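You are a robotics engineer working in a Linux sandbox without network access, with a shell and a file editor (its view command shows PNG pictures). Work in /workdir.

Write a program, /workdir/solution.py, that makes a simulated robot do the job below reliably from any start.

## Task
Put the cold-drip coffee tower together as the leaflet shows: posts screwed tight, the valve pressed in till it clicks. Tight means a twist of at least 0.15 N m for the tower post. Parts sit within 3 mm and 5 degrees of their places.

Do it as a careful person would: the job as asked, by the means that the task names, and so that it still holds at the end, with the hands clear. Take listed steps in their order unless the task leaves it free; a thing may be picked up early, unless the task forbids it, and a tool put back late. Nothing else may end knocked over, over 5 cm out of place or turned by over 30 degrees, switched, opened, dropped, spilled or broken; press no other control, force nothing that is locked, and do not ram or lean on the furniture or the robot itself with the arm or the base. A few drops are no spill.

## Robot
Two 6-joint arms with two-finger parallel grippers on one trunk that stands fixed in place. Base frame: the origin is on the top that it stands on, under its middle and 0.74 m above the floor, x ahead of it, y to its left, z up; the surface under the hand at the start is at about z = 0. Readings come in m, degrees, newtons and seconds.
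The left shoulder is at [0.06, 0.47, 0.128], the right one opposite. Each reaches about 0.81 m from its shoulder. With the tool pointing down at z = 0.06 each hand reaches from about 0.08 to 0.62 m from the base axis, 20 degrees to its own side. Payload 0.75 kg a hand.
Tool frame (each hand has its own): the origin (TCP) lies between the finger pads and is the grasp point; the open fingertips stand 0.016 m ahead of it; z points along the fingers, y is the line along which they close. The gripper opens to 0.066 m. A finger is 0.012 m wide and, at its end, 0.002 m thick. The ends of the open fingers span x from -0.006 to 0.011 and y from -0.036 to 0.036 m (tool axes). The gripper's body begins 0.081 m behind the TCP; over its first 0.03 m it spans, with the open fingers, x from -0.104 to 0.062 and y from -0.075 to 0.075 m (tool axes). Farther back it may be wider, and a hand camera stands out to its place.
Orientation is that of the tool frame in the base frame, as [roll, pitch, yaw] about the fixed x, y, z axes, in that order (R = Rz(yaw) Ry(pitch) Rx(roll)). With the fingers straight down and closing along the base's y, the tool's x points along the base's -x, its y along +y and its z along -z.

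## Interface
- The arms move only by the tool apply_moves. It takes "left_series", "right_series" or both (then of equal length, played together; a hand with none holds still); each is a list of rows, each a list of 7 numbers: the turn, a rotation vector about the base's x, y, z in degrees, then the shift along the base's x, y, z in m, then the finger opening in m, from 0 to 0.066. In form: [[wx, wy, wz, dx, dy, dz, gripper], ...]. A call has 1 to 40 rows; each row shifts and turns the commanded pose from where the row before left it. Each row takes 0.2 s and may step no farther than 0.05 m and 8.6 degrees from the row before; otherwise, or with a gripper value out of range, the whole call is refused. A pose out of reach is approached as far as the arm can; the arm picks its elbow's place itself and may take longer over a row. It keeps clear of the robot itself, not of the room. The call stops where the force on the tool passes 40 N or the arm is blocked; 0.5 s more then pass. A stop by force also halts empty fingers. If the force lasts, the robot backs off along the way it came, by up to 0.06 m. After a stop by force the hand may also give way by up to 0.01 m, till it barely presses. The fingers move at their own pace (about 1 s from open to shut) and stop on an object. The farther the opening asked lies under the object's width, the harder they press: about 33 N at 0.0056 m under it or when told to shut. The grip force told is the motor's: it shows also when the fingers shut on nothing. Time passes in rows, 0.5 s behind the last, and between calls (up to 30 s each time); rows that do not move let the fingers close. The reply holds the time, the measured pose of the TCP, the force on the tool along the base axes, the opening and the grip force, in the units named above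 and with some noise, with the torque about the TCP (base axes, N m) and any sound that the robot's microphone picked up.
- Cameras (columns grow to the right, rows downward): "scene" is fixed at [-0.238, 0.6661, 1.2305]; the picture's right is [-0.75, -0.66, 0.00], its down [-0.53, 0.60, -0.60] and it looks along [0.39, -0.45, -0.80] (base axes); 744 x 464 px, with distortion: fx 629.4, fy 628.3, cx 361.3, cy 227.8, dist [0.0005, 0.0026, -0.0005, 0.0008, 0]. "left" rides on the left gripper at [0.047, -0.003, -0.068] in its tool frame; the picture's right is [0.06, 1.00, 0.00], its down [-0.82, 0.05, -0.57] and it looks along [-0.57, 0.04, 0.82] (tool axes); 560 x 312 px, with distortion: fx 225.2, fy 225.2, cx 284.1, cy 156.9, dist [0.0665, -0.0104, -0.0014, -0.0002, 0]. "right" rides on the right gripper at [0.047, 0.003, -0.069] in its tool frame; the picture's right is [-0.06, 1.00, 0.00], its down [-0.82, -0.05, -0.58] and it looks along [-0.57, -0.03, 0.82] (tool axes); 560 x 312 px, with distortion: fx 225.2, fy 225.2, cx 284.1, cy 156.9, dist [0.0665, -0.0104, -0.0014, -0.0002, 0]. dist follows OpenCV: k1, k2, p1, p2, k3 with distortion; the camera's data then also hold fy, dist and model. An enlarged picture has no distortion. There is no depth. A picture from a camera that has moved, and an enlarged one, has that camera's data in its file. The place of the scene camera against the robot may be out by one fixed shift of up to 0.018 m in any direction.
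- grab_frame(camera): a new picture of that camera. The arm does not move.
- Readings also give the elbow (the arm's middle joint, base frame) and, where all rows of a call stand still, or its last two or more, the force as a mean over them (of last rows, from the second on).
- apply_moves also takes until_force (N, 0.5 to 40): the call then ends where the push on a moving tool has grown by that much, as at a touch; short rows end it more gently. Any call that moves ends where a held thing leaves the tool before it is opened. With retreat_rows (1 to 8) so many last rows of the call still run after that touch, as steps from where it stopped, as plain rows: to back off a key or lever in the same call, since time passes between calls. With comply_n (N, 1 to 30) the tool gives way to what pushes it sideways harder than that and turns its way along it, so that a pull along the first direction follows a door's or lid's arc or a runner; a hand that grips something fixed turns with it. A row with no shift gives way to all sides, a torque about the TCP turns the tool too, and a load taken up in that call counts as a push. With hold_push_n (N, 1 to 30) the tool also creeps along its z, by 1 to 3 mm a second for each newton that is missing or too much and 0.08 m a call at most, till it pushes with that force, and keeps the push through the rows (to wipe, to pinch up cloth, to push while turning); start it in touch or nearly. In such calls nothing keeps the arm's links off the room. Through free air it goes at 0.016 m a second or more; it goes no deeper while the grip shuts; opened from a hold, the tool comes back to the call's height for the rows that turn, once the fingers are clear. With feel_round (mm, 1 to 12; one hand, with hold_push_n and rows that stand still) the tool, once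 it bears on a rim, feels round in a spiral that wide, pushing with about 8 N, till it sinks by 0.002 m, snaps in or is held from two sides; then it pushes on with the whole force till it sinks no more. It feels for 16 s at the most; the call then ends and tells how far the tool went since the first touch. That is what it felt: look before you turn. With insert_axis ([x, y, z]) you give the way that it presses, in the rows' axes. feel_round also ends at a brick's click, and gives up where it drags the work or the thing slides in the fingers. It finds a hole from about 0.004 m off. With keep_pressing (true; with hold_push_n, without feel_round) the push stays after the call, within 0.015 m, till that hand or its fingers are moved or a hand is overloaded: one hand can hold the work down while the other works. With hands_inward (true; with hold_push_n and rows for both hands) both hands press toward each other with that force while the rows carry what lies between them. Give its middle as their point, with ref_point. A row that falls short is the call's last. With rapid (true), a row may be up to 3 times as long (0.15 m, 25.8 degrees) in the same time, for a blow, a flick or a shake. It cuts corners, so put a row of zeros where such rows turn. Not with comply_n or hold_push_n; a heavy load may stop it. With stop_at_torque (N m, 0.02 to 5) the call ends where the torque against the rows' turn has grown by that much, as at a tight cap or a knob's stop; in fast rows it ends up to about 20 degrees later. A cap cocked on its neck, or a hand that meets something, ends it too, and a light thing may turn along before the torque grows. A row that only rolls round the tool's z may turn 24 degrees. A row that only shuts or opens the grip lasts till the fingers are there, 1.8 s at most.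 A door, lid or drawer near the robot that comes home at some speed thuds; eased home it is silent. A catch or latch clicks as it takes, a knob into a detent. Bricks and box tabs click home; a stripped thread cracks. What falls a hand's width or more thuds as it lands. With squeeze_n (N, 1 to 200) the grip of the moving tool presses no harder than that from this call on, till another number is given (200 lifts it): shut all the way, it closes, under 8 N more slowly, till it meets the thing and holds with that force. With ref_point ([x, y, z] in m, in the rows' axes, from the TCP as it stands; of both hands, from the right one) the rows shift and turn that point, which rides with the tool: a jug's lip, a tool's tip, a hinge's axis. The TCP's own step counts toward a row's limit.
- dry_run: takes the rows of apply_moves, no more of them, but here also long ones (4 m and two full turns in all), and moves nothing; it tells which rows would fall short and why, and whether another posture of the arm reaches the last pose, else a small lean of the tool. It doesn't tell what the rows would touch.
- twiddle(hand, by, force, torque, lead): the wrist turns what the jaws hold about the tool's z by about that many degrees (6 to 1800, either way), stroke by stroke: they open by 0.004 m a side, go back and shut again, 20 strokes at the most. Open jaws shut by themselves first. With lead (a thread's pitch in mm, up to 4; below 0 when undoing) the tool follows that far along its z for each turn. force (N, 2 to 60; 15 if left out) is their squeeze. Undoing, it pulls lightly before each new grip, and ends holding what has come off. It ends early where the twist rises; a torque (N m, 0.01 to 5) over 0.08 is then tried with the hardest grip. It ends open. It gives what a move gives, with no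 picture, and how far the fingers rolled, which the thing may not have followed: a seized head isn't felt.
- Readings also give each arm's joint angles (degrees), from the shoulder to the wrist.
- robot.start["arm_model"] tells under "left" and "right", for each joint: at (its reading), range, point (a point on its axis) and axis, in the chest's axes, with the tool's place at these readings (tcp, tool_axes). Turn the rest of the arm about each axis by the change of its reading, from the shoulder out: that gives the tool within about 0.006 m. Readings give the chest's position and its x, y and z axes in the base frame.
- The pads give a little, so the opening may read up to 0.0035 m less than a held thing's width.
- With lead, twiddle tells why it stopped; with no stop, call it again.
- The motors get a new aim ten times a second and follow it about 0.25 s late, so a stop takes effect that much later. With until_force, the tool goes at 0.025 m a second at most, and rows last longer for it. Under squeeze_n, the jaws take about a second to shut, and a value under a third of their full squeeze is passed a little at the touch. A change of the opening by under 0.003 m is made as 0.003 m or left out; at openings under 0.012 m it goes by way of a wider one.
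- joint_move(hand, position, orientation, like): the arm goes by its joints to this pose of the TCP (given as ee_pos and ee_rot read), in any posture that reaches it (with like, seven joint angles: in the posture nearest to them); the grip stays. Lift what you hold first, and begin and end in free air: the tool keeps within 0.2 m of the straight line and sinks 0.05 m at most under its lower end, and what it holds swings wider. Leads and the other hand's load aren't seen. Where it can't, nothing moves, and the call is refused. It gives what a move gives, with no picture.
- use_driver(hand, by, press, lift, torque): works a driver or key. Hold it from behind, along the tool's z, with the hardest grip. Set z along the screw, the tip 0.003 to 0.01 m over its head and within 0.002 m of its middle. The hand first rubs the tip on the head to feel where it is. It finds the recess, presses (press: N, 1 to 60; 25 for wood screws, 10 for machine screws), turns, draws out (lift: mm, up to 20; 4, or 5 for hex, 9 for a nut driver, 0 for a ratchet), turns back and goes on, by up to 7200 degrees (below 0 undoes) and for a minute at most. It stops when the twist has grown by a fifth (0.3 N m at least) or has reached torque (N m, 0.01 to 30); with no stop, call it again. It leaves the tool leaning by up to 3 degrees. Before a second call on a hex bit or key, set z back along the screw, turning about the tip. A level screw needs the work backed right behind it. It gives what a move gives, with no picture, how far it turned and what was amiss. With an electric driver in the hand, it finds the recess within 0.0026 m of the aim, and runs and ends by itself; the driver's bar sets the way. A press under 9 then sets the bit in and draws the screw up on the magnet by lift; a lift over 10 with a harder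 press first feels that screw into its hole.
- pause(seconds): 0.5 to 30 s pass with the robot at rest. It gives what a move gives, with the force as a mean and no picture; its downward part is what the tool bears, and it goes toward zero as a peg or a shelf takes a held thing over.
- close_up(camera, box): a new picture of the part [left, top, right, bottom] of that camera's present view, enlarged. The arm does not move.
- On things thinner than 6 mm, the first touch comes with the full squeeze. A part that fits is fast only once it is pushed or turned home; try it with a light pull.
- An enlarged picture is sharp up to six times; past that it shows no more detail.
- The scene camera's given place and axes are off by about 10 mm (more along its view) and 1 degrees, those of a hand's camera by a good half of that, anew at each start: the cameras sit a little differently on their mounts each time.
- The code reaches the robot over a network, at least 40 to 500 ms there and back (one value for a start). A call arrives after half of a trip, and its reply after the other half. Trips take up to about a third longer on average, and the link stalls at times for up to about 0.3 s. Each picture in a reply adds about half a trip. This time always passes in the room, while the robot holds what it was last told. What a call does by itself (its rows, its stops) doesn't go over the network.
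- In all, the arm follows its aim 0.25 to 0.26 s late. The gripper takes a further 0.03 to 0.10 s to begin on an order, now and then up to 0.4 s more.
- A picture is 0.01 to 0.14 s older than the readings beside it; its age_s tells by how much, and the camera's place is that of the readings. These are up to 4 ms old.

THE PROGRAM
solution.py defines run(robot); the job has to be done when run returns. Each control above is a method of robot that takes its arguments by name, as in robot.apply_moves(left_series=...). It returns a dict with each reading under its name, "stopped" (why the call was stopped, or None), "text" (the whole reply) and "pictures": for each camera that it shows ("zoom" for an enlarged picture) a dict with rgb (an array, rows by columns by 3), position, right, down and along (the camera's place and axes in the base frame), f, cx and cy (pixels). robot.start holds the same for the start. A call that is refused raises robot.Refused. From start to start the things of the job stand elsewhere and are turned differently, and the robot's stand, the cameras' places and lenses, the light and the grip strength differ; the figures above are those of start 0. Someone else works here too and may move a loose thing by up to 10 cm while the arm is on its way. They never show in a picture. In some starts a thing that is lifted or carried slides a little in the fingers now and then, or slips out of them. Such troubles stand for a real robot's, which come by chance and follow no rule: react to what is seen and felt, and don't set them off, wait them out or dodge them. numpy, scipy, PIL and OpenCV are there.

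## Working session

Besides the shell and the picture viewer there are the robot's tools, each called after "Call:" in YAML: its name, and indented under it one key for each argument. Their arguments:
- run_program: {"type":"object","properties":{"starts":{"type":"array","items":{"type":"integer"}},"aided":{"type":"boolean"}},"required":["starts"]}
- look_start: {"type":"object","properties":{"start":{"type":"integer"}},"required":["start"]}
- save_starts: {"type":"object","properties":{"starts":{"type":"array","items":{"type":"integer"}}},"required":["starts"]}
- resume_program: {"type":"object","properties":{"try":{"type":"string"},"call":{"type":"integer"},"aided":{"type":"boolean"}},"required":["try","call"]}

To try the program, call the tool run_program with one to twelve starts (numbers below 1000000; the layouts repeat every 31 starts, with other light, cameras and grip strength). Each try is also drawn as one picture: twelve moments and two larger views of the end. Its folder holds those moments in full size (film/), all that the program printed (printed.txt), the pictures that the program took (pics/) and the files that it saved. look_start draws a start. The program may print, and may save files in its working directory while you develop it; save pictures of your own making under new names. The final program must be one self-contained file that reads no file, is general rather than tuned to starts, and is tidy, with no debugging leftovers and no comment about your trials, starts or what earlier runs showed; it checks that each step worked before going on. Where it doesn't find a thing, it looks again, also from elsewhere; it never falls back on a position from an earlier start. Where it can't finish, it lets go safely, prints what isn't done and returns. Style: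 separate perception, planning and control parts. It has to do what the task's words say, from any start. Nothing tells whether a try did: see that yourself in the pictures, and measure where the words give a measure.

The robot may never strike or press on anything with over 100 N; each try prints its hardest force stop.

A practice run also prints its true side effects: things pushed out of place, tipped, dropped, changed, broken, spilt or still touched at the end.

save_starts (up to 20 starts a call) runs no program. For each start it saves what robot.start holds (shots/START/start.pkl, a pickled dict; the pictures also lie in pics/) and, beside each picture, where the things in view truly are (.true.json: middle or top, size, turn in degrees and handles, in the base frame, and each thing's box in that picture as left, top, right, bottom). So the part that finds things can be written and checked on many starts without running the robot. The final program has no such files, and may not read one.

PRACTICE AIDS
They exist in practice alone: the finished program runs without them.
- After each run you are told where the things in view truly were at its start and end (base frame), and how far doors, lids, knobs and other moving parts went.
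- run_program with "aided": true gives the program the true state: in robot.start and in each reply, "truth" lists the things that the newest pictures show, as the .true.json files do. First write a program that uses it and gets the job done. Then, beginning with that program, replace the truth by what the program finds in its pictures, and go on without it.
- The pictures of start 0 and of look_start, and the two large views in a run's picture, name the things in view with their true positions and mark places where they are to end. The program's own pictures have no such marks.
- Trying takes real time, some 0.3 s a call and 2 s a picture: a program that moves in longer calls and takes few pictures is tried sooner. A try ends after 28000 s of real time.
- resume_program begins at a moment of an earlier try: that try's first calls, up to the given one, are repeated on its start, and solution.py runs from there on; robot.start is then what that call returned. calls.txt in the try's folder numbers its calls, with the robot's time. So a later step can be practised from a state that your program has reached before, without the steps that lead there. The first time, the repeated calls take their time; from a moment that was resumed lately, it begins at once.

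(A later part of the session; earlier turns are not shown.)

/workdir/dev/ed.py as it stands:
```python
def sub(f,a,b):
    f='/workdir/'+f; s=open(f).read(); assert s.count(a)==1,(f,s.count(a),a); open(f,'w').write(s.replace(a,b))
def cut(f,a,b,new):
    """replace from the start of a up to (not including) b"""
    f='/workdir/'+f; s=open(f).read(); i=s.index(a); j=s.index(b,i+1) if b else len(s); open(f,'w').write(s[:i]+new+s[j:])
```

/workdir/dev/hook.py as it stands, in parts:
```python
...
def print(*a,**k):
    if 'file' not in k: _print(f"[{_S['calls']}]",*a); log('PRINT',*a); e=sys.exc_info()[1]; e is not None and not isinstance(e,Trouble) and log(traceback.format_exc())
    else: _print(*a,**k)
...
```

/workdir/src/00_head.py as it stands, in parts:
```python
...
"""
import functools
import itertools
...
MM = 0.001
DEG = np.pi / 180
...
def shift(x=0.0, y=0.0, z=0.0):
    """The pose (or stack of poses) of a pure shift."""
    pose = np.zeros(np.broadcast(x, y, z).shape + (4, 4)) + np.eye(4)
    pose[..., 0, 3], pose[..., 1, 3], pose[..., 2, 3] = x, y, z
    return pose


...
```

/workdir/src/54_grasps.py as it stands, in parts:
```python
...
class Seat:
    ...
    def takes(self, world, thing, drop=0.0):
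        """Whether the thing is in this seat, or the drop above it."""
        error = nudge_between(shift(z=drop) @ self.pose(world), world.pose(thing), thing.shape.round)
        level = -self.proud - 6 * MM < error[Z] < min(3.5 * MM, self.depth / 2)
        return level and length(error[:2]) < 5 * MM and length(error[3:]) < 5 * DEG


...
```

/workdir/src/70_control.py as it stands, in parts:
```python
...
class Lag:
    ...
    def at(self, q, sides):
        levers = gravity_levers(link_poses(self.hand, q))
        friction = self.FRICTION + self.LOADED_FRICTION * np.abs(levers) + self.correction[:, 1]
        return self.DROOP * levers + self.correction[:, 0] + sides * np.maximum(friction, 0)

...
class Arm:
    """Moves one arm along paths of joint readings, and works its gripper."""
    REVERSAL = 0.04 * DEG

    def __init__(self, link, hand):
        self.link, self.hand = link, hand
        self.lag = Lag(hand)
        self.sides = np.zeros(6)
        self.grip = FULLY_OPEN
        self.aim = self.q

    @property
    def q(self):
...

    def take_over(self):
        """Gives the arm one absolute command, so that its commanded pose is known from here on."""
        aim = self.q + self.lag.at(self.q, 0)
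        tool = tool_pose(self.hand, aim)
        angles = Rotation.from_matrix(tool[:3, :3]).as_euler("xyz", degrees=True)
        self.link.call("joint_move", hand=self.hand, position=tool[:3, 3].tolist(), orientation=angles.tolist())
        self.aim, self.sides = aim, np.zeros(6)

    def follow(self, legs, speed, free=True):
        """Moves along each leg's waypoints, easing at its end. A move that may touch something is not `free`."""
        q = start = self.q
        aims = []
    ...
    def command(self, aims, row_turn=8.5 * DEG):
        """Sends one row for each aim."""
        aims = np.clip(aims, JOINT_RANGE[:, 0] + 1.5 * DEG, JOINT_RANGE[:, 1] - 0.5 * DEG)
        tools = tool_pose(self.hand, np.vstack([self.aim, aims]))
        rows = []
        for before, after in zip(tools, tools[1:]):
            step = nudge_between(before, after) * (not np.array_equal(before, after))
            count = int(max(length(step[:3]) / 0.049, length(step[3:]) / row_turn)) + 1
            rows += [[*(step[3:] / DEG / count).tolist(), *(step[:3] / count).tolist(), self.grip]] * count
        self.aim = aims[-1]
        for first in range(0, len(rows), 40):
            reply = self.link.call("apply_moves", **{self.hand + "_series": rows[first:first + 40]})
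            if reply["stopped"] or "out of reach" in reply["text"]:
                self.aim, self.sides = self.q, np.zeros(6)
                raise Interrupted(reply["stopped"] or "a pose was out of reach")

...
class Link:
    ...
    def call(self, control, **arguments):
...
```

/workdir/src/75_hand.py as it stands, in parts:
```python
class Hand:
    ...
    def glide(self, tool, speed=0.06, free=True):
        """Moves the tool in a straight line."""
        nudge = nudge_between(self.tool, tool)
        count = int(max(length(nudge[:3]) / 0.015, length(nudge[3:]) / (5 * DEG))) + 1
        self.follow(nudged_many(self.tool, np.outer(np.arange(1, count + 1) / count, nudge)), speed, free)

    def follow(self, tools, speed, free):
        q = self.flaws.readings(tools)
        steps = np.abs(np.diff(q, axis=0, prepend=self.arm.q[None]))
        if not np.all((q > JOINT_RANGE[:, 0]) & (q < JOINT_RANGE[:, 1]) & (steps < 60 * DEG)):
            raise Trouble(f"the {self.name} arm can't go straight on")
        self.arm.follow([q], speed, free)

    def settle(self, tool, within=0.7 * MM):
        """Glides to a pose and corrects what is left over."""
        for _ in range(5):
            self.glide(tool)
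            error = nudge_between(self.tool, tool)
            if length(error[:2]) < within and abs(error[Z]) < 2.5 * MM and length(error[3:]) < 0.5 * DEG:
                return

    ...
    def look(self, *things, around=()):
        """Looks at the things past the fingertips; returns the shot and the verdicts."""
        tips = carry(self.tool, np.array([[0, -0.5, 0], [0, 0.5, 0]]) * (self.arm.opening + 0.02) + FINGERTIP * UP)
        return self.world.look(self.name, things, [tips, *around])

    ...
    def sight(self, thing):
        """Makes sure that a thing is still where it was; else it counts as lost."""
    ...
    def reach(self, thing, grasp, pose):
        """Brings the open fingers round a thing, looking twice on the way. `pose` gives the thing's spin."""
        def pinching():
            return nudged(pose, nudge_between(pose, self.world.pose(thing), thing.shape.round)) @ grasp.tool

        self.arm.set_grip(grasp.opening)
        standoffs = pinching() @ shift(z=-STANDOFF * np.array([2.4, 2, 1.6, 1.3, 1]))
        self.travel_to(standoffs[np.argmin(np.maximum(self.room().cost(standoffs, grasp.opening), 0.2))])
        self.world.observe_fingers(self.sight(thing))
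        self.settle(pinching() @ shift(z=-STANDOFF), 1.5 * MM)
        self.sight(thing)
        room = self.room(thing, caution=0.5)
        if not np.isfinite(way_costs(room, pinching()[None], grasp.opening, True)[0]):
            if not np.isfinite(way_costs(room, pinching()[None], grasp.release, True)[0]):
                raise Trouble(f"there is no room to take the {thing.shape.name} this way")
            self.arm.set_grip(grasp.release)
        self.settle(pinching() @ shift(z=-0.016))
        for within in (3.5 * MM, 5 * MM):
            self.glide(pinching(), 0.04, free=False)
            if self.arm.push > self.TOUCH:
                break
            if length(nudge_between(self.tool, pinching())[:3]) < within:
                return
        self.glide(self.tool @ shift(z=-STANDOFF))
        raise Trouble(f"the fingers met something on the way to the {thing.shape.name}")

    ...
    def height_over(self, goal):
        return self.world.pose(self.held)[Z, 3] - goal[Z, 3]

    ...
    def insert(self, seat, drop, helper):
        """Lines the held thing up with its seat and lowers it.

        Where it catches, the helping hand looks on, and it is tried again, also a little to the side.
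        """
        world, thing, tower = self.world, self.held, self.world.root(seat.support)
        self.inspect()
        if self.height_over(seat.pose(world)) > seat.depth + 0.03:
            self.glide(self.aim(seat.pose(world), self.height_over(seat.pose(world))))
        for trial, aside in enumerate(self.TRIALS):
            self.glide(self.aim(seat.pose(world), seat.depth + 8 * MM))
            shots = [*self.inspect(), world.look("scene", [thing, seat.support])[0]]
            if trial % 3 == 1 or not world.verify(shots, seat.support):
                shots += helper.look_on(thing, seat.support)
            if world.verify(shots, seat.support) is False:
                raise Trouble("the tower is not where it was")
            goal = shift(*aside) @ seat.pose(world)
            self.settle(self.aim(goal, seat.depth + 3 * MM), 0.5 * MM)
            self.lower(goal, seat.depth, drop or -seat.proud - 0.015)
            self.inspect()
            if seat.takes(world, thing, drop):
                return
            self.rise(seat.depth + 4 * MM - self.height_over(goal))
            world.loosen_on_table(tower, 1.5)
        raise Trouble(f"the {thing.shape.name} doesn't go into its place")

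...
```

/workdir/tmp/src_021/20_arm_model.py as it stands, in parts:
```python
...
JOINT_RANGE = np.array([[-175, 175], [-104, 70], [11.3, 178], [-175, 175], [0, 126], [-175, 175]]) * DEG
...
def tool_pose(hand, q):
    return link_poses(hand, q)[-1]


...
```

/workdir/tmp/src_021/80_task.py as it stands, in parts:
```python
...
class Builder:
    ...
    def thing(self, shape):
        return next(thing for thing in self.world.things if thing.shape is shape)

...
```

Call:
run_program:
  starts: [3,11,13,14,15,18,19]
  aided: true

```text
start 3: the program ran to its end; ended at 2187 s after 1340 calls; force stops 0; side effects: none; picture: runs/026_start3/film.png
truly, at the start (base frame, m): coffee tower base middle [0.433, -0.027, 0.073], turned 102.0 degrees; coffee carafe middle [0.453, 0.148, 0.036], turned -1.0 degrees; carafe funnel middle [0.14, 0.107, 0.01], turned -71.0 degrees; dark tower shelf middle [0.284, 0.335, 0.015], turned 96.0 degrees; pale tower shelf middle [0.454, 0.339, 0.018], turned -84.0 degrees; grounds cup middle [0.353, -0.353, 0.037], turned 128.0 degrees; filter stone middle [0.251, -0.07, 0.022], turned -107.0 degrees; sprinkler dish middle [0.476, -0.443, 0.01], turned 0.0 degrees; water flask middle [0.147, -0.304, 0.04], turned -57.0 degrees; flask lid middle [0.579, -0.143, 0.014], turned -157.0 degrees; tower post middle [0.117, -0.059, 0.05], turned -96.0 degrees; tower post middle [0.167, -0.137, 0.05], turned -99.0 degrees; tower post middle [0.248, -0.219, 0.05], turned -54.0 degrees; drip valve middle [0.341, -0.217, 0.02], turned -119.0 degrees; leaflet middle [0.641, 0.315, 0.133], turned -90.0 degrees
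truly, at the end (base frame, m): coffee tower base middle [0.439, -0.034, 0.073], turned 104.0 degrees; coffee carafe middle [0.452, -0.031, 0.06], turned 7.0 degrees; carafe funnel middle [0.451, -0.031, 0.099], turned -112.0 degrees; dark tower shelf middle [0.428, -0.037, 0.13], turned 104.0 degrees; pale tower shelf middle [0.427, -0.038, 0.228], turned 104.0 degrees; grounds cup middle [0.452, -0.032, 0.155], turned -38.0 degrees; filter stone middle [0.451, -0.032, 0.161], turned -82.0 degrees; sprinkler dish middle [0.452, -0.031, 0.195], turned -45.0 degrees; water flask middle [0.452, -0.031, 0.279], turned -119.0 degrees; flask lid middle [0.452, -0.033, 0.326], turned 174.0 degrees; tower post middle [0.434, 0.039, 0.186], turned -20.0 degrees; tower post middle [0.392, -0.046, 0.186], turned -128.0 degrees; tower post middle [0.47, -0.101, 0.186], turned 62.0 degrees; drip valve middle [0.452, -0.031, 0.23], turned -4.0 degrees; leaflet middle [0.641, 0.315, 0.133], turned -90.0 degrees
[79] carafe: stopped in row 6 (right hand): the held thing left the tool; the commanded pose is now the measured one
[132] funnel: a pose was out of reach
[191] dark shelf: stopped in row 1 (left hand): the held thing left the tool; the commanded pose is now the measured one
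[472] post: stopped in row 4 (right hand): the held thing left the tool; the commanded pose is now the measured one
[772] post: a pose was out of reach
[773] post: a pose was out of reach
[1273] lid: stopped in row 6 (right hand): the held thing left the tool; the commanded pose is now the measured one
[1340] The tower is built.
[1340] real 2343s, in calls 2003s, calls 1340, cwd /workdir/runs/026_start3

start 11: the program ran to its end; ended at 1549 s after 757 calls; force stops 1, the hardest at 48 N; side effects: none; picture: runs/026_start11/film.png
truly, at the start (base frame, m): coffee tower base middle [0.154, 0.021, 0.073], turned -82.0 degrees; coffee carafe middle [0.313, 0.228, 0.036], turned 163.0 degrees; carafe funnel middle [0.307, 0.081, 0.01], turned -157.0 degrees; dark tower shelf middle [0.033, 0.228, 0.006], turned -19.0 degrees; pale tower shelf middle [0.338, 0.449, 0.017], turned -119.0 degrees; grounds cup middle [0.123, -0.186, 0.037], turned -121.0 degrees; filter stone middle [0.415, 0.046, 0.022], turned -108.0 degrees; sprinkler dish middle [0.281, -0.25, 0.01], turned -76.0 degrees; water flask middle [0.343, -0.119, 0.042], turned -144.0 degrees; flask lid middle [0.439, -0.344, 0.014], turned 152.0 degrees; tower post middle [0.226, -0.142, 0.05], turned -119.0 degrees; tower post middle [0.277, -0.178, 0.05], turned -92.0 degrees; tower post middle [0.215, -0.204, 0.05], turned -86.0 degrees; drip valve middle [0.487, -0.199, 0.02], turned -82.0 degrees; leaflet middle [0.592, 0.331, 0.133], turned -90.0 degrees
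truly, at the end (base frame, m): coffee tower base middle [0.155, 0.023, 0.073], turned -81.0 degrees; coffee carafe middle [0.141, 0.02, 0.06], turned -86.0 degrees; carafe funnel middle [0.141, 0.02, 0.099], turned 91.0 degrees; dark tower shelf middle [0.166, 0.025, 0.13], turned -81.0 degrees; pale tower shelf middle [0.166, 0.025, 0.228], turned -81.0 degrees; grounds cup middle [0.141, 0.022, 0.155], turned -48.0 degrees; filter stone middle [0.143, 0.022, 0.161], turned -123.0 degrees; sprinkler dish middle [0.142, 0.022, 0.195], turned -136.0 degrees; water flask middle [0.141, 0.022, 0.279], turned 73.0 degrees; flask lid middle [0.141, 0.021, 0.326], turned 173.0 degrees; tower post middle [0.131, 0.092, 0.186], turned 161.0 degrees; tower post middle [0.152, -0.05, 0.186], turned -179.0 degrees; tower post middle [0.203, 0.03, 0.186], turned -86.0 degrees; drip valve middle [0.141, 0.022, 0.23], turned 152.0 degrees
[109] dark shelf: stopped in row 6 (left hand): the force on the tool passed its limit at 48 N (the readings are from after the stop); the commanded pose is now the measured one
[757] The tower is built.
[757] real 1629s, in calls 1307s, calls 757, cwd /workdir/runs/026_start11

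start 13: the program ran to its end; ended at 1779 s after 1088 calls; force stops 0; side effects: none; picture: runs/026_start13/film.png
truly, at the start (base frame, m): coffee tower base middle [0.443, 0.052, 0.073], turned -178.0 degrees; coffee carafe middle [0.464, 0.194, 0.036], turned -59.0 degrees; carafe funnel middle [0.35, -0.111, 0.01], turned -62.0 degrees; dark tower shelf middle [0.228, 0.292, 0.018], turned -81.0 degrees; pale tower shelf middle [0.433, 0.415, 0.014], turned 165.0 degrees; grounds cup middle [0.646, -0.302, 0.037], turned -170.0 degrees; filter stone middle [0.284, 0.009, 0.022], turned -155.0 degrees; sprinkler dish middle [0.59, -0.093, 0.01], turned 175.0 degrees; water flask middle [0.232, -0.397, 0.04], turned -36.0 degrees; flask lid middle [0.34, -0.439, 0.014], turned -50.0 degrees; tower post middle [0.151, -0.088, 0.05], turned -52.0 degrees; tower post middle [0.367, -0.236, 0.05], turned -85.0 degrees; tower post middle [0.271, -0.19, 0.05], turned -119.0 degrees; drip valve middle [0.648, -0.202, 0.02], turned 24.0 degrees; leaflet middle [0.654, 0.29, 0.133], turned -90.0 degrees
truly, at the end (base frame, m): coffee tower base middle [0.447, 0.054, 0.073], turned -177.0 degrees; coffee carafe middle [0.446, 0.067, 0.06], turned 168.0 degrees; carafe funnel middle [0.447, 0.068, 0.099], turned -103.0 degrees; dark tower shelf middle [0.449, 0.042, 0.13], turned -178.0 degrees; pale tower shelf middle [0.448, 0.042, 0.228], turned -177.0 degrees; grounds cup middle [0.449, 0.067, 0.155], turned -153.0 degrees; filter stone middle [0.448, 0.068, 0.161], turned 134.0 degrees; sprinkler dish middle [0.449, 0.068, 0.195], turned -101.0 degrees; water flask middle [0.447, 0.068, 0.279], turned 71.0 degrees; flask lid middle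 [0.447, 0.067, 0.326], turned -95.0 degrees; tower post middle [0.519, 0.071, 0.186], turned 65.0 degrees; tower post middle [0.45, 0.005, 0.186], turned 59.0 degrees; tower post middle [0.375, 0.064, 0.186], turned -124.0 degrees; drip valve middle [0.447, 0.067, 0.23], turned 34.0 degrees
[1088] The tower is built.
[1088] real 2015s, in calls 1735s, calls 1088, cwd /workdir/runs/026_start13

start 14: the program ran to its end; ended at 1235 s after 748 calls; force stops 0; side effects: none; picture: runs/026_start14/film.png
truly, at the start (base frame, m): coffee tower base middle [0.237, -0.08, 0.073], turned -88.0 degrees; coffee carafe middle [0.366, 0.122, 0.036], turned -28.0 degrees; carafe funnel middle [0.383, -0.121, 0.01], turned 171.0 degrees; dark tower shelf middle [0.163, 0.237, 0.013], turned 82.0 degrees; pale tower shelf middle [0.363, 0.321, 0.018], turned -85.0 degrees; grounds cup middle [0.306, -0.309, 0.037], turned 179.0 degrees; filter stone middle [0.219, -0.338, 0.022], turned 166.0 degrees; sprinkler dish middle [0.515, -0.432, 0.01], turned 110.0 degrees; water flask middle [0.498, -0.212, 0.04], turned -59.0 degrees; flask lid middle [0.287, -0.429, 0.014], turned -59.0 degrees; tower post middle [0.108, -0.15, 0.05], turned -105.0 degrees; tower post middle [0.195, -0.244, 0.05], turned -106.0 degrees; tower post middle [0.206, -0.406, 0.05], turned -55.0 degrees; drip valve middle [0.606, -0.209, 0.02], turned 130.0 degrees; leaflet middle [0.591, 0.178, 0.133], turned -86.0 degrees
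truly, at the end (base frame, m): coffee tower base middle [0.239, -0.08, 0.073], turned -88.0 degrees; coffee carafe middle [0.225, -0.08, 0.06], turned -6.0 degrees; carafe funnel middle [0.225, -0.081, 0.099], turned 103.0 degrees; dark tower shelf middle [0.25, -0.08, 0.13], turned -88.0 degrees; pale tower shelf middle [0.25, -0.08, 0.228], turned -88.0 degrees; grounds cup middle [0.225, -0.081, 0.155], turned 171.0 degrees; filter stone middle [0.225, -0.08, 0.161], turned 107.0 degrees; sprinkler dish middle [0.225, -0.081, 0.195], turned 155.0 degrees; water flask middle [0.225, -0.082, 0.279], turned 46.0 degrees; flask lid middle [0.225, -0.083, 0.326], turned -96.0 degrees; tower post middle [0.223, -0.009, 0.186], turned 159.0 degrees; tower post middle [0.287, -0.079, 0.186], turned 160.0 degrees; tower post middle [0.227, -0.153, 0.186], turned -147.0 degrees; drip valve middle [0.225, -0.081, 0.23], turned 170.0 degrees
[748] The tower is built.
[748] real 1385s, in calls 1109s, calls 748, cwd /workdir/runs/026_start14

start 15: the program ran to its end; ended at 1189 s after 758 calls; force stops 0; side effects: none; picture: runs/026_start15/film.png
truly, at the start (base frame, m): coffee tower base middle [0.303, -0.048, 0.073], turned 79.0 degrees; coffee carafe middle [0.104, 0.114, 0.036], turned -178.0 degrees; carafe funnel middle [0.253, 0.17, 0.01], turned -180.0 degrees; dark tower shelf middle [0.256, 0.377, 0.019], turned -125.0 degrees; pale tower shelf middle [0.42, 0.34, 0.018], turned -90.0 degrees; grounds cup middle [0.301, -0.464, 0.037], turned 93.0 degrees; filter stone middle [0.431, -0.428, 0.022], turned 128.0 degrees; sprinkler dish middle [0.134, -0.11, 0.01], turned 155.0 degrees; water flask middle [0.32, -0.317, 0.04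], turned 69.0 degrees; flask lid middle [0.509, -0.107, 0.014], turned 47.0 degrees; tower post middle [0.356, -0.222, 0.05], turned -51.0 degrees; tower post middle [0.213, -0.186, 0.05], turned -56.0 degrees; tower post middle [0.199, -0.258, 0.05], turned -64.0 degrees; drip valve middle [0.46, 0.001, 0.02], turned 116.0 degrees
truly, at the end (base frame, m): coffee tower base middle [0.301, -0.045, 0.073], turned 80.0 degrees; coffee carafe middle [0.313, -0.048, 0.06], turned -78.0 degrees; carafe funnel middle [0.314, -0.048, 0.099], turned -50.0 degrees; dark tower shelf middle [0.289, -0.044, 0.13], turned 79.0 degrees; pale tower shelf middle [0.289, -0.043, 0.228], turned 79.0 degrees; grounds cup middle [0.314, -0.048, 0.155], turned 110.0 degrees; filter stone middle [0.315, -0.047, 0.161], turned -22.0 degrees; sprinkler dish middle [0.314, -0.047, 0.195], turned -55.0 degrees; water flask middle [0.314, -0.048, 0.279], turned -175.0 degrees; flask lid middle [0.314, -0.049, 0.326], turned 127.0 degrees; tower post middle [0.253, -0.036, 0.186], turned 25.0 degrees; tower post middle [0.327, 0.023, 0.186], turned 76.0 degrees; tower post middle [0.301, -0.118, 0.186], turned 18.0 degrees; drip valve middle [0.314, -0.047, 0.23], turned 150.0 degrees; leaflet middle [0.633, 0.302, 0.133], turned -84.0 degrees
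[715] lid: the lid is not where it was
[758] The tower is built.
[758] real 1391s, in calls 1066s, calls 758, cwd /workdir/runs/026_start15

start 18: the program ran to its end; ended at 1143 s after 717 calls; force stops 0; side effects: none; picture: runs/026_start18/film.png
truly, at the start (base frame, m): coffee tower base middle [0.324, -0.035, 0.073], turned 98.0 degrees; coffee carafe middle [0.373, 0.165, 0.036], turned 50.0 degrees; carafe funnel middle [0.131, 0.159, 0.01], turned 159.0 degrees; dark tower shelf middle [0.281, 0.432, 0.009], turned 93.0 degrees; pale tower shelf middle [0.42, 0.341, 0.018], turned -93.0 degrees; grounds cup middle [0.311, -0.325, 0.037], turned 168.0 degrees; filter stone middle [0.167, -0.204, 0.022], turned -129.0 degrees; sprinkler dish middle [0.374, -0.471, 0.01], turned -1.0 degrees; water flask middle [0.522, -0.012, 0.04], turned -157.0 degrees; flask lid middle [0.458, -0.49, 0.014], turned 157.0 degrees; tower post middle [0.339, -0.238, 0.05], turned -56.0 degrees; tower post middle [0.383, -0.317, 0.05], turned -51.0 degrees; tower post middle [0.262, -0.239, 0.05], turned -85.0 degrees; drip valve middle [0.543, -0.374, 0.02], turned 103.0 degrees
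truly, at the end (base frame, m): coffee tower base middle [0.323, -0.035, 0.073], turned 99.0 degrees; coffee carafe middle [0.336, -0.033, 0.06], turned -88.0 degrees; carafe funnel middle [0.337, -0.033, 0.099], turned -163.0 degrees; dark tower shelf middle [0.311, -0.037, 0.13], turned 98.0 degrees; pale tower shelf middle [0.311, -0.037, 0.228], turned 98.0 degrees; grounds cup middle [0.336, -0.034, 0.155], turned -8.0 degrees; filter stone middle [0.335, -0.034, 0.161], turned 161.0 degrees; sprinkler dish middle [0.335, -0.033, 0.195], turned -32.0 degrees; water flask middle [0.337, -0.033, 0.279], turned -147.0 degrees; flask lid middle [0.338, -0.033, 0.326], turned -101.0 degrees; tower post middle [0.275, -0.042, 0.186], turned 41.0 degrees; tower post middle [0.347, -0.104, 0.186], turned 40.0 degrees; tower post middle [0.326, 0.039, 0.186], turned 49.0 degrees; drip valve middle [0.336, -0.033, 0.23], turned 66.0 degrees
[717] The tower is built.
[717] real 1290s, in calls 1012s, calls 717, cwd /workdir/runs/026_start18

start 19: the program ran to its end; ended at 1342 s after 838 calls; force stops 0; side effects: none; picture: runs/026_start19/film.png
truly, at the start (base frame, m): coffee tower base middle [0.379, -0.069, 0.073], turned -45.0 degrees; coffee carafe middle [0.4, 0.117, 0.036], turned 63.0 degrees; carafe funnel middle [0.167, 0.039, 0.01], turned 62.0 degrees; dark tower shelf middle [0.209, 0.325, 0.017], turned 20.0 degrees; pale tower shelf middle [0.473, 0.333, 0.017], turned 83.0 degrees; grounds cup middle [0.542, -0.124, 0.037], turned -84.0 degrees; filter stone middle [0.224, -0.323, 0.022], turned -79.0 degrees; sprinkler dish middle [0.265, -0.46, 0.01], turned -180.0 degrees; water flask middle [0.189, -0.15, 0.04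], turned 53.0 degrees; flask lid middle [0.644, -0.308, 0.014], turned -158.0 degrees; tower post middle [0.331, -0.223, 0.05], turned -76.0 degrees; tower post middle [0.293, -0.363, 0.05], turned -66.0 degrees; tower post middle [0.37, -0.418, 0.05], turned -127.0 degrees; drip valve middle [0.399, -0.517, 0.02], turned 61.0 degrees; leaflet middle [0.654, 0.24, 0.133], turned -90.0 degrees
truly, at the end (base frame, m): coffee tower base middle [0.377, -0.07, 0.073], turned -46.0 degrees; coffee carafe middle [0.368, -0.08, 0.06], turned 67.0 degrees; dark tower shelf middle [0.386, -0.063, 0.13], turned -45.0 degrees; pale tower shelf middle [0.386, -0.063, 0.228], turned -46.0 degrees; grounds cup middle [0.369, -0.079, 0.155], turned -50.0 degrees; water flask middle [0.368, -0.081, 0.279], turned 55.0 degrees; flask lid middle [0.368, -0.082, 0.326], turned -103.0 degrees; tower post middle [0.317, -0.028, 0.186], turned 55.0 degrees; tower post middle [0.412, -0.036, 0.186], turned 60.0 degrees; drip valve middle [0.368, -0.081, 0.23], turned -152.0 degrees; leaflet middle [0.654, 0.24, 0.133], turned -90.0 degrees
[592] filter stone: the filter stone is not where it was
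[838] The tower is built.
[838] real 1551s, in calls 1262s, calls 838, cwd /workdir/runs/026_start19
```

```bash
cd /workdir; grep -n "PRINT dark" -B12 runs/026_start11/log.txt | cut -c1-200; echo; grep -n "PRINT.*out of reach" -B3 runs/026_start3/log.txt | cut -c1-330
```

```text
158-[101 300s 425]   errand 0.0 left 0 direct
159-[101 300s 425]   take left dark shelf 8 (0, 43) lean 0 yaw 270
160-[102 304s 427]       grip 46.0 -> 45.400000000000006 0.1
161-[103 311s 431]       travel left [-95.7 -20.9 130.6   1.4  70.6  12.1] err [-0.1  1.   1.9]
162-[104 311s 432]    shot left f450 0.4s dark s:Y 0.78/0.82/0 | err[ 2.1 -1.4  0.5] tilt 0.9/0
163-[104 311s 432]    fingers True 0.74 6
164-[105 314s 434]       glide  [-0.1 -0.6 -0.7] [0.4 0.  0. ] F [-1.2, 0.0, 3.1] T [0.2, 0.0, 0.0] z 64.6
165-[106 314s 435]    shot left f336 0.5s dark s:Y 0.78/0.62/0 | err[ 2.2 -1.3  1.1] tilt 0.7/0
166-[107 317s 437] MOVED dark tower shelf [ 33. 228.   6.] -> [ -7. 304.   6.] tilt 0 yaw -19.0
167-[107 317s 437]       glide  [-0.6 -0.6 -0.2] [-0.2  0.1 -0.6] F [-0.1, -0.1, 3.4] T [0.17, -0.02, 0.02] z 36.8
168-[108 319s 438]       glide  [-0.1 -0.2 -0.7] [-0.1  0.1 -0.4] F [0.7, 2.1, 0.7] T [-0.18, 0.03, 0.0] z 36.3
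169-[109 321s 439]    REPLY apply_moves stopped in row 6 (left hand): the force on the tool passed its limit at 48 N (the readings are from after the stop); the commanded pose is now the measured one 
170:[109 321s 439] PRINT dark shelf: stopped in row 6 (left hand): the force on the tool passed its limit at 48 N (the readings are from after the stop); the commanded pose is now the measured one

189-[130 277s 377]   take right funnel 14 (0, 0) lean 20 yaw 135
190-[131 280s 379]       grip 66.0 -> 65.9 0.2
191-[132 281s 380]    REPLY apply_moves None ['clock: 280.8\nleft_ee_pos: [0.2712, 0.5244, 0.1591]\nleft_ee_rot: [179.9, 37.6, -164.9]\nleft_force: [0.2, 0.6, 0.5]\nleft_ft_torque: [-0.01, -0.01, 0.02]\nleft_gripper_width: 0.0605\nleft_grasp_force: 0.2\nleft_joint angles: [-13.4, -52.2, 0.0, 150.2, -1.6, 44.5, 2.4]\nleft_elbow: 
192:[132 281s 380] PRINT funnel: a pose was out of reach
--
1055-[770 1325s 1433]       swing -110 twist -0.188 base [(0.46, -0.041, 93.0)] F [-8.7, -11.7, 0.5] off [ 0.9  0.2 57.8]
1056-[771 1327s 1437]       swing -35 twist -0.081 base [(0.458, -0.039, 92.0)] F [-0.2, -1.9, -0.5] off [-0.3  1.9 58. ]
1057-[772 1328s 1438]    REPLY apply_moves None ['clock: 1328.2\nleft_ee_pos: [0.2667, 0.527, 0.1546]\nleft_ee_rot: [179.9, 37.8, -164.9]\nleft_force: [0.4, 0.0, 0.7]\nleft_ft_torque: [0.02, -0.03, 0.04]\nleft_gripper_width: 0.0363\nleft_grasp_force: 0.0\nleft_joint angles: [-15.8, -53.3, 0.0, 151.4, 0.5, 44.1, -0.9]\nleft_elbow
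1058:[772 1328s 1438] PRINT post: a pose was out of reach
1059-[772 1328s 1438] STATE recover
1060-[773 1330s 1440]    REPLY apply_moves None ['clock: 1330.0\nleft_ee_pos: [0.2667, 0.527, 0.1546]\nleft_ee_rot: [179.9, 37.8, -164.9]\nleft_force: [0.9, -0.4, 0.8]\nleft_ft_torque: [0.01, 0.04, 0.0]\nleft_gripper_width: 0.0363\nleft_grasp_force: 0.0\nleft_joint angles: [-15.8, -53.3, 0.0, 151.4, 0.5, 44.1, -0.9]\nleft_elbow:
1061:[773 1330s 1440] PRINT post: a pose was out of reach
```

```bash
cd /workdir && for s in 14; do n=$(grep -n "step 12 lid" runs/026_start$s/log.txt | cut -d: -f1); tail -n +$n runs/026_start$s/log.txt | tail -n 32 | cut -c1-250; done
```

```text
[729 1207s 1352]   taken, opening 0.0165
[730 1208s 1354]       glide  [ 0.7  0.4 -0.3] [0.2 0.  0.3] F [0.6, 0.3, -5.2] T [-0.01, -0.2, -0.04] z 74.4
[731 1208s 1355]    shot right f620 0.1s lid:Y 0.79/0.70/2 | err[0.6 0.2 0.6] tilt 0.7/0
[731 1208s 1355]   in hand [ 0.7  0.1 -0.2] [ 0.1  0.8 -0. ]
[732 1215s 1360]       travel right [ 64.2   5.9  56.5   6.   98.1 -19.2] err [-1.3  1.3  0.3]
[733 1215s 1361]    shot right f623 0.3s lid:Y 0.78/0.70/4, flask:? 0.82/0.17 | err[1.6 1.5 0.3] tilt 0.6/1
[733 1215s 1361]   in hand [ 0.7  0.1 -0.2] [ 0.1  0.8 -0. ]
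[734 1217s 1362]       glide  [-1.4  0.5  3.7] [ 0.7 -0.3 -0.1] F [1.9, 4.6, 3.2] T [0.09, -0.06, -0.02] z 365.5
[735 1217s 1363]    shot right f623 0.3s lid:Y 0.78/0.70/1, flask:? 0.85/0.22 | err[1.5 0.7 0.7] tilt 0.5/1
[735 1217s 1363]   in hand [ 0.7  0.1 -0.2] [ 0.1  0.8 -0. ]
[736 1217s 1365]    shot scene f3107 0.3s lid:Y 0.76/0.88/5, flask:Y 0.80/0.83/9, pale s:Y 0.78/0.52/27, post:? 0.88/0.09, post:? 0.96/0.13, valve:Y 0.61/0.72/1 | err[1.5 0.6 0.9] tilt 0.7/1
[736 1217s 1365]    verify True  err[ 1.1 -0.3 -0. ] tilt 0.0/0
[736 1217s 1365]    verify True  err[ 1.1 -0.3 -0. ] tilt 0.0/0
[737 1219s 1366]       glide  [ 0.   0.1 -0.2] [ 0.1 -0.  -0.1] F [3.2, 7.3, 5.4] T [-0.18, 0.15, 0.01] z 357.2
[738 1220s 1367]       glide touch [0.2 0.7 0.4] [ 0.1 -0.  -0. ] F [3.1, 7.2, 6.4] T [-0.17, 0.11, 0.0] z 354.6
[739 1222s 1368]       glide touch [-0.1 -0.4 -0.1] [ 0.1 -0.  -0. ] F [3.5, 6.4, 4.5] T [-0.12, 0.12, 0.02] z 351.1
[740 1223s 1369]       glide touch [ 0.3 -0.   0.2] [-0.   0.  -0.1] F [3.4, 7.0, 4.5] T [-0.18, 0.12, 0.01] z 348.4
[741 1224s 1371]       glide touch [-0.1 -0.6  1.7] [ 0.3 -0.2 -0.1] F [3.4, 4.6, 7.0] T [-0.2, 0.12, 0.03] z 346.9
[742 1225s 1373]       glide touch [-0.4 -1.3  4.8] [ 0.8 -0.4 -0.1] F [3.4, 4.7, 9.0] T [-0.22, 0.1, 0.06] z 347.0
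[742 1225s 1373]   lowered to 0.6
[743 1225s 1374]    shot right f620 0.2s lid:Y 0.78/0.70/0, pale s:? 0.66/0.08, flask:? 0.85/0.10 | err[1.6 1.2 0.3] tilt 0.5/1
[743 1225s 1374]   in hand [ 0.7  0.1 -0.2] [ 0.1  0.9 -0. ]
[743 1225s 1374]    takes True [-0.1 -0.8  0.4] [ 0.5 -0.4  0. ] drop 0.0
[744 1227s 1377]       grip 24.0 -> 24.5 0.1
[745 1229s 1379]       glide  [0.7 0.5 0.1] [-0.  -0.2  0. ] F [-2.2, -6.8, -8.6] T [0.17, -0.14, -0.01] z 399.3
[746 1229s 1380]    shot right f471 0.5s lid:Y 0.79/0.86/0, pale s:? 0.83/0.09, flask:? 0.95/0.07 | err[ 2.1  0.7 -0.4] tilt 1.1/0
[747 1229s 1381]    shot scene f3347 0.4s lid:Y 0.79/1.00/11, pale s:? 0.80/0.25, flask:Y 0.85/0.37/2 | err[2.1 0.4 0. ] tilt 0.5/0
[747 1229s 1381]    takes True [ 0.1 -0.4  0.1] [0.8 0.2 0. ] drop 0
[747 1229s 1382]   CHECK lid True [ 0.1 -0.4  0.1] [ 0.4  0.2 -0. ]
[748 1235s 1384]       travel right [-15. -52. 150.   0.  45.   0.] err [-0.4 -0.5  3.8]
[748 1235s 1384] PRINT The tower is built.
[748 1235s 1385] PRINT real 1385s, in calls 1109s, calls 748, cwd /workdir/runs/026_start14
```

```bash
cd /workdir && grep -E "^ *(13[0-3]|77[1-4])\b" runs/026_start3/calls.txt | cut -c1-600; sed -n 1056,1068p runs/026_start3/log.txt | cut -c1-150; sed -n 186,198p runs/026_start3/log.txt | cut -c1-150; cat > tmp/p.py <<'E'
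exec(open('/workdir/dev/env.py').read())
R=pickle.load(open('runs/026_start3/rec.pkl','rb'))
for r in R:
    if r['call'] in (128,129,130,131,132,133,134,135,770,771,772,773,774,775): print(r['call'],r['hand'],r['rows'],(r['aim']/DEG).round(1),(r['q']/DEG).round(1))
E
python3 tmp/p.py
```

```text
130 277.5 s close_up
131 279.9 s apply_moves
132 280.8 s apply_moves
133 285.9 s apply_moves
771 1327.4 s apply_moves
772 1328.2 s apply_moves
773 1330.0 s apply_moves
774 1336.4 s apply_moves
[771 1327s 1437]       swing -35 twist -0.081 base [(0.458, -0.039, 92.0)] F [-0.2, -1.9, -0.5] off [-0.3  1.9 58. ]
[772 1328s 1438]    REPLY apply_moves None ['clock: 1328.2\nleft_ee_pos: [0.2667, 0.527, 0.1546]\nleft_ee_rot: [179.9, 37.8, -164.9]\nleft_force: [0.4
[772 1328s 1438] PRINT post: a pose was out of reach
[772 1328s 1438] STATE recover
[773 1330s 1440]    REPLY apply_moves None ['clock: 1330.0\nleft_ee_pos: [0.2667, 0.527, 0.1546]\nleft_ee_rot: [179.9, 37.8, -164.9]\nleft_force: [0.9
[773 1330s 1440] PRINT post: a pose was out of reach
[773 1330s 1440] STATE recover
[774 1336s 1444]       travel right [-15. -52. 150.   0.  45.   0.] err [-4.5 -4.7 15.7]
[778 1336s 1448]    shot scene f1221 1.3s base:Y 0.76/0.68/5, dark s:Y 0.85/0.68/12, pale s:Y 0.97/0.61/0, post:Y 0.93/0.72/5, post:Y 0.81/1.00/8, pos
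[778 1336s 1448]    verify True  err[ 3.1  1.6 -0. ] tilt 0.1/0
[778 1336s 1448] STATE screw
[778 1336s 1448]   screw right entry 20 pinch 50 lean 15 back 65 sweep 130
[779 1340s 1450]       grip 36.0 -> 35.9 0.1
[130 277s 377]   CHECK carafe True [-0.4 -0.  -0.1] [0.2 0.2 0. ]
[130 277s 377] STATE step 1 funnel
[130 277s 377]   errand 1.6 right 20 direct
[130 277s 377]   take right funnel 14 (0, 0) lean 20 yaw 135
[131 280s 379]       grip 66.0 -> 65.9 0.2
[132 281s 380]    REPLY apply_moves None ['clock: 280.8\nleft_ee_pos: [0.2712, 0.5244, 0.1591]\nleft_ee_rot: [179.9, 37.6, -164.9]\nleft_force: [0.2, 
[132 281s 380] PRINT funnel: a pose was out of reach
[132 281s 380] STATE recover
[133 286s 383]       travel right [-15. -52. 150.   0.  45.   0.] err [-11.    3.3 -12.5]
[137 286s 388]    shot scene f1221 2.5s base:Y 0.77/1.00/2, dark s:? 0.90/0.21, pale s:Y 0.97/0.51/0, post:Y 0.96/1.00/1, post:Y 0.94/0.94/0, post:Y 0
[137 286s 388]    verify True  err[ 2.9  1.2 -0. ] tilt 0.0/0
[137 286s 390]   errand 1.9 right 20 direct
[137 286s 390]   take right funnel 14 (0, 0) lean 20 yaw 45
128 right 8 [ 42.3  47.5  35.3  19.7  88.7 107.5] [ 42.1  52.2  25.8  20.   95.6 109.9]
131 right 3 [ 42.2  47.9  32.   19.9  89.5 107.7] [ 42.1  55.7  15.7  20.4  99.5 111.5]
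132 right 40 [ 42.1  56.   14.7  20.5 100.  111.3] [ 42.1  56.   14.7  20.5 100.  111.3]
133 right 22 [-15.1 -55.8 156.5  -0.3  38.3  -2.4] [-16.6 -56.7 154.9   2.7  42.4  -6.3]
770 right 19 [ 57.1  27.8  58.8 -19.3  77.2  48.8] [ 57.5  28.4  57.7 -20.   78.9  49. ]
771 right 9 [ 59.6  48.3  22.6 -27.3 107.8  75.7] [ 60.2  53.1  13.2 -29.1 112.6  71.8]
772 right 3 [ 60.1  52.9  17.1 -29.1 111.2  71.9] [ 60.1  52.9  17.1 -29.1 111.2  71.9]
773 right 36 [ 60.1  46.4  13.7 -25.3 112.3  72. ] [ 60.1  46.4  13.7 -25.3 112.3  72. ]
774 right 28 [-15.1 -52.9 150.9  -0.4  43.8  -0.4] [-22.8 -53.4 147.6   8.9  49.2 -11.8]
```

```bash
cd /workdir && cat > tmp/e.py <<'E'
exec(open('/workdir/dev/ed.py').read())
cut('src/70_control.py','    def take_over(self):','    def follow(','''    def take_over(self):
        """Gives the arm one absolute command, so that its commanded pose is known from here on."""
        self.aim, self.sides = self.q, np.zeros(6)
        aim = np.clip(self.q + self.lag.at(self.q, 0), *self.RANGE.T)
        tool = tool_pose(self.hand, aim)
        angles = Rotation.from_matrix(tool[:3, :3]).as_euler("xyz", degrees=True)
        self.link.call("joint_move", hand=self.hand, position=tool[:3, 3].tolist(), orientation=angles.tolist(),
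                       like=list(self.link.reading[self.hand + "_joint angles"]))
        self.aim = aim

''')
sub('src/70_control.py','''    REVERSAL = 0.04 * DEG
''','''    REVERSAL = 0.04 * DEG
    RANGE = JOINT_RANGE + [1.5 * DEG, -0.5 * DEG]
''')
sub('src/70_control.py','''np.clip(aims, JOINT_RANGE[:, 0] + 1.5 * DEG, JOINT_RANGE[:, 1] - 0.5 * DEG)''','''np.clip(aims, *self.RANGE.T)''')
sub('src/70_control.py','''                self.aim, self.sides = self.q, np.zeros(6)
                raise Interrupted''','''                with contextlib.suppress(Trouble):
                    self.take_over()
                raise Interrupted''')
sub('src/00_head.py','import functools','import contextlib\nimport functools')
sub('src/75_hand.py','''        self.settle(pinching() @ shift(z=-0.016))
''','''        self.settle(pinching() @ shift(z=-0.016))
        if self.look(thing)[1][thing] is False:
            self.sight(thing)
''')
sub('src/75_hand.py','looking twice on the way','looking again and again on the way')
sub('src/75_hand.py','''            if seat.takes(world, thing, drop):
                return
''','''            if seat.takes(world, thing, drop):
                if thing.shape.round and not (drop or seat.proud):
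                    self.glide(self.aim(goal, self.height_over(goal) + 0.3 * MM), 0.03, free=False)
                return
''')
E
python3 tmp/e.py; sed -n 1,30p src/00_head.py; grep -n "PRINT post: stopped" -A32 runs/026_start3/log.txt | grep -v glide | cut -c1-190; grep -h "MOVED" runs/026_start*/log.txt | grep -v "tilt [0-3] " | cut -c1-150 | head -20
```

```text
"""Builds the cold-drip coffee tower with two arms.

The file has five parts:
  MODELS      the shapes of the parts and of the robot, and the arm's kinematics
  PERCEPTION  finds and follows the parts in pictures, and calibrates arms and cameras on them
  PLANNING    chooses hands, grasps, viewpoints and paths
  CONTROL     drives the soft arms to where they are wanted
  TASK        the leaflet's steps, each one checked and tried again where it failed

Lengths are in metres and angles in radians; shapes are written down in millimetres.
A pose is a 4 x 4 matrix. A nudge is a small shift and turn of a pose about its own origin.
"""
import contextlib
import functools
import itertools
import re
from dataclasses import dataclass, field, replace

import cv2
import numpy as np
from scipy import linalg, ndimage
from scipy.optimize import linear_sum_assignment
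from scipy.sparse import csgraph
from scipy.spatial import ConvexHull
from scipy.spatial.transform import Rotation

MM = 0.001
DEG = np.pi / 180
X, Y, Z = range(3)
UP = np.array([0.0, 0.0, 1.0])
660:[472 837s 943] PRINT post: stopped in row 4 (right hand): the held thing left the tool; the commanded pose is now the measured one
661-[472 837s 943] STATE recover
662-[473 838s 944]       grip 0 -> 0.0 24.0
664-[475 844s 947]       travel right [-15. -52. 150.   0.  45.   0.] err [ -8.2  -1.6 -11.3]
665-[479 844s 951]    shot scene f1221 1.3s base:Y 0.73/0.74/2, dark s:Y 0.87/0.91/8, pale s:Y 0.97/0.59/1, post:Y 0.70/1.00/2, post:Y 0.94/0.94/0, post:Y 0.94/1.00/1, filter:Y 0.89/1.00/1, 
666-[479 844s 951]    verify True  err[ 2.6  2.1 -0. ] tilt 0.1/0
667-[479 844s 951] STATE screw
668-[479 844s 951]   screw right entry 20 pinch 26 lean 0 back 165 sweep 325
669-[480 847s 952]       grip 36.0 -> 35.9 0.1
670-[481 852s 954]       travel right [41.1 19.1 47.6 -0.7 94.2  0.9] err [ 0.6  4.4 -8.1]
671-[482 852s 955]    shot right f524 0.3s post:N 0.79/0.91/78, base:? 0.94/0.08, dark s:Y 0.81/0.58/2, funnel:? 0.76/0.09, lid:Y 0.86/0.92/2 | err[3.4 2.2 4.5] tilt 1.4/0
672-[482 852s 955]    verify True  err[ 2.2  2.3 -0. ] tilt 0.0/0
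673-[482 852s 956]    fingers True 0.8 4
677-[486 857s 959]    shot right f516 0.2s post:Y 0.82/0.90/3, dark s:Y 0.78/0.47/8, funnel:? 0.83/0.09, lid:Y 0.81/1.00/1 | err[ 3.3  3.6 -1. ] tilt 0.5/0
678-[486 857s 959]    verify True  err[2.1 1.9 0. ] tilt 0.0/0
684-[492 869s 965]       swing 165 twist -0.012 base [(0.456, -0.048, 87.0)] F [-8.2, -6.7, -3.5] off [-1.1 -1.8 27.3]
685-[493 869s 966]    shot right f258 0.3s post:Y 0.73/0.82/4, base:? 0.87/0.03, dark s:Y 0.88/0.27/6, post:? 0.95/0.25, valve:Y 0.95/0.56/6, flask:Y 0.81/0.37/11 | err[2.8 3.1 0.1] tilt 0.2
686-[493 869s 966]    verify True  err[ 2.4  1.7 -0.1] tilt 0.1/0
692-[499 879s 972]       grip 0 -> 20.6 33.7
[226 426s 527] MOVED dark tower shelf [293. 349.  19.] -> [294. 346.  19.] tilt 10 yaw 97.0
[1024 1734s 1874] MOVED grounds cup [452. -31. 157.] -> [452. -34. 157.] tilt 5 yaw -38.0
[1025 1736s 1877] MOVED grounds cup [452. -34. 157.] -> [450. -35. 159.] tilt 9 yaw -38.0
```

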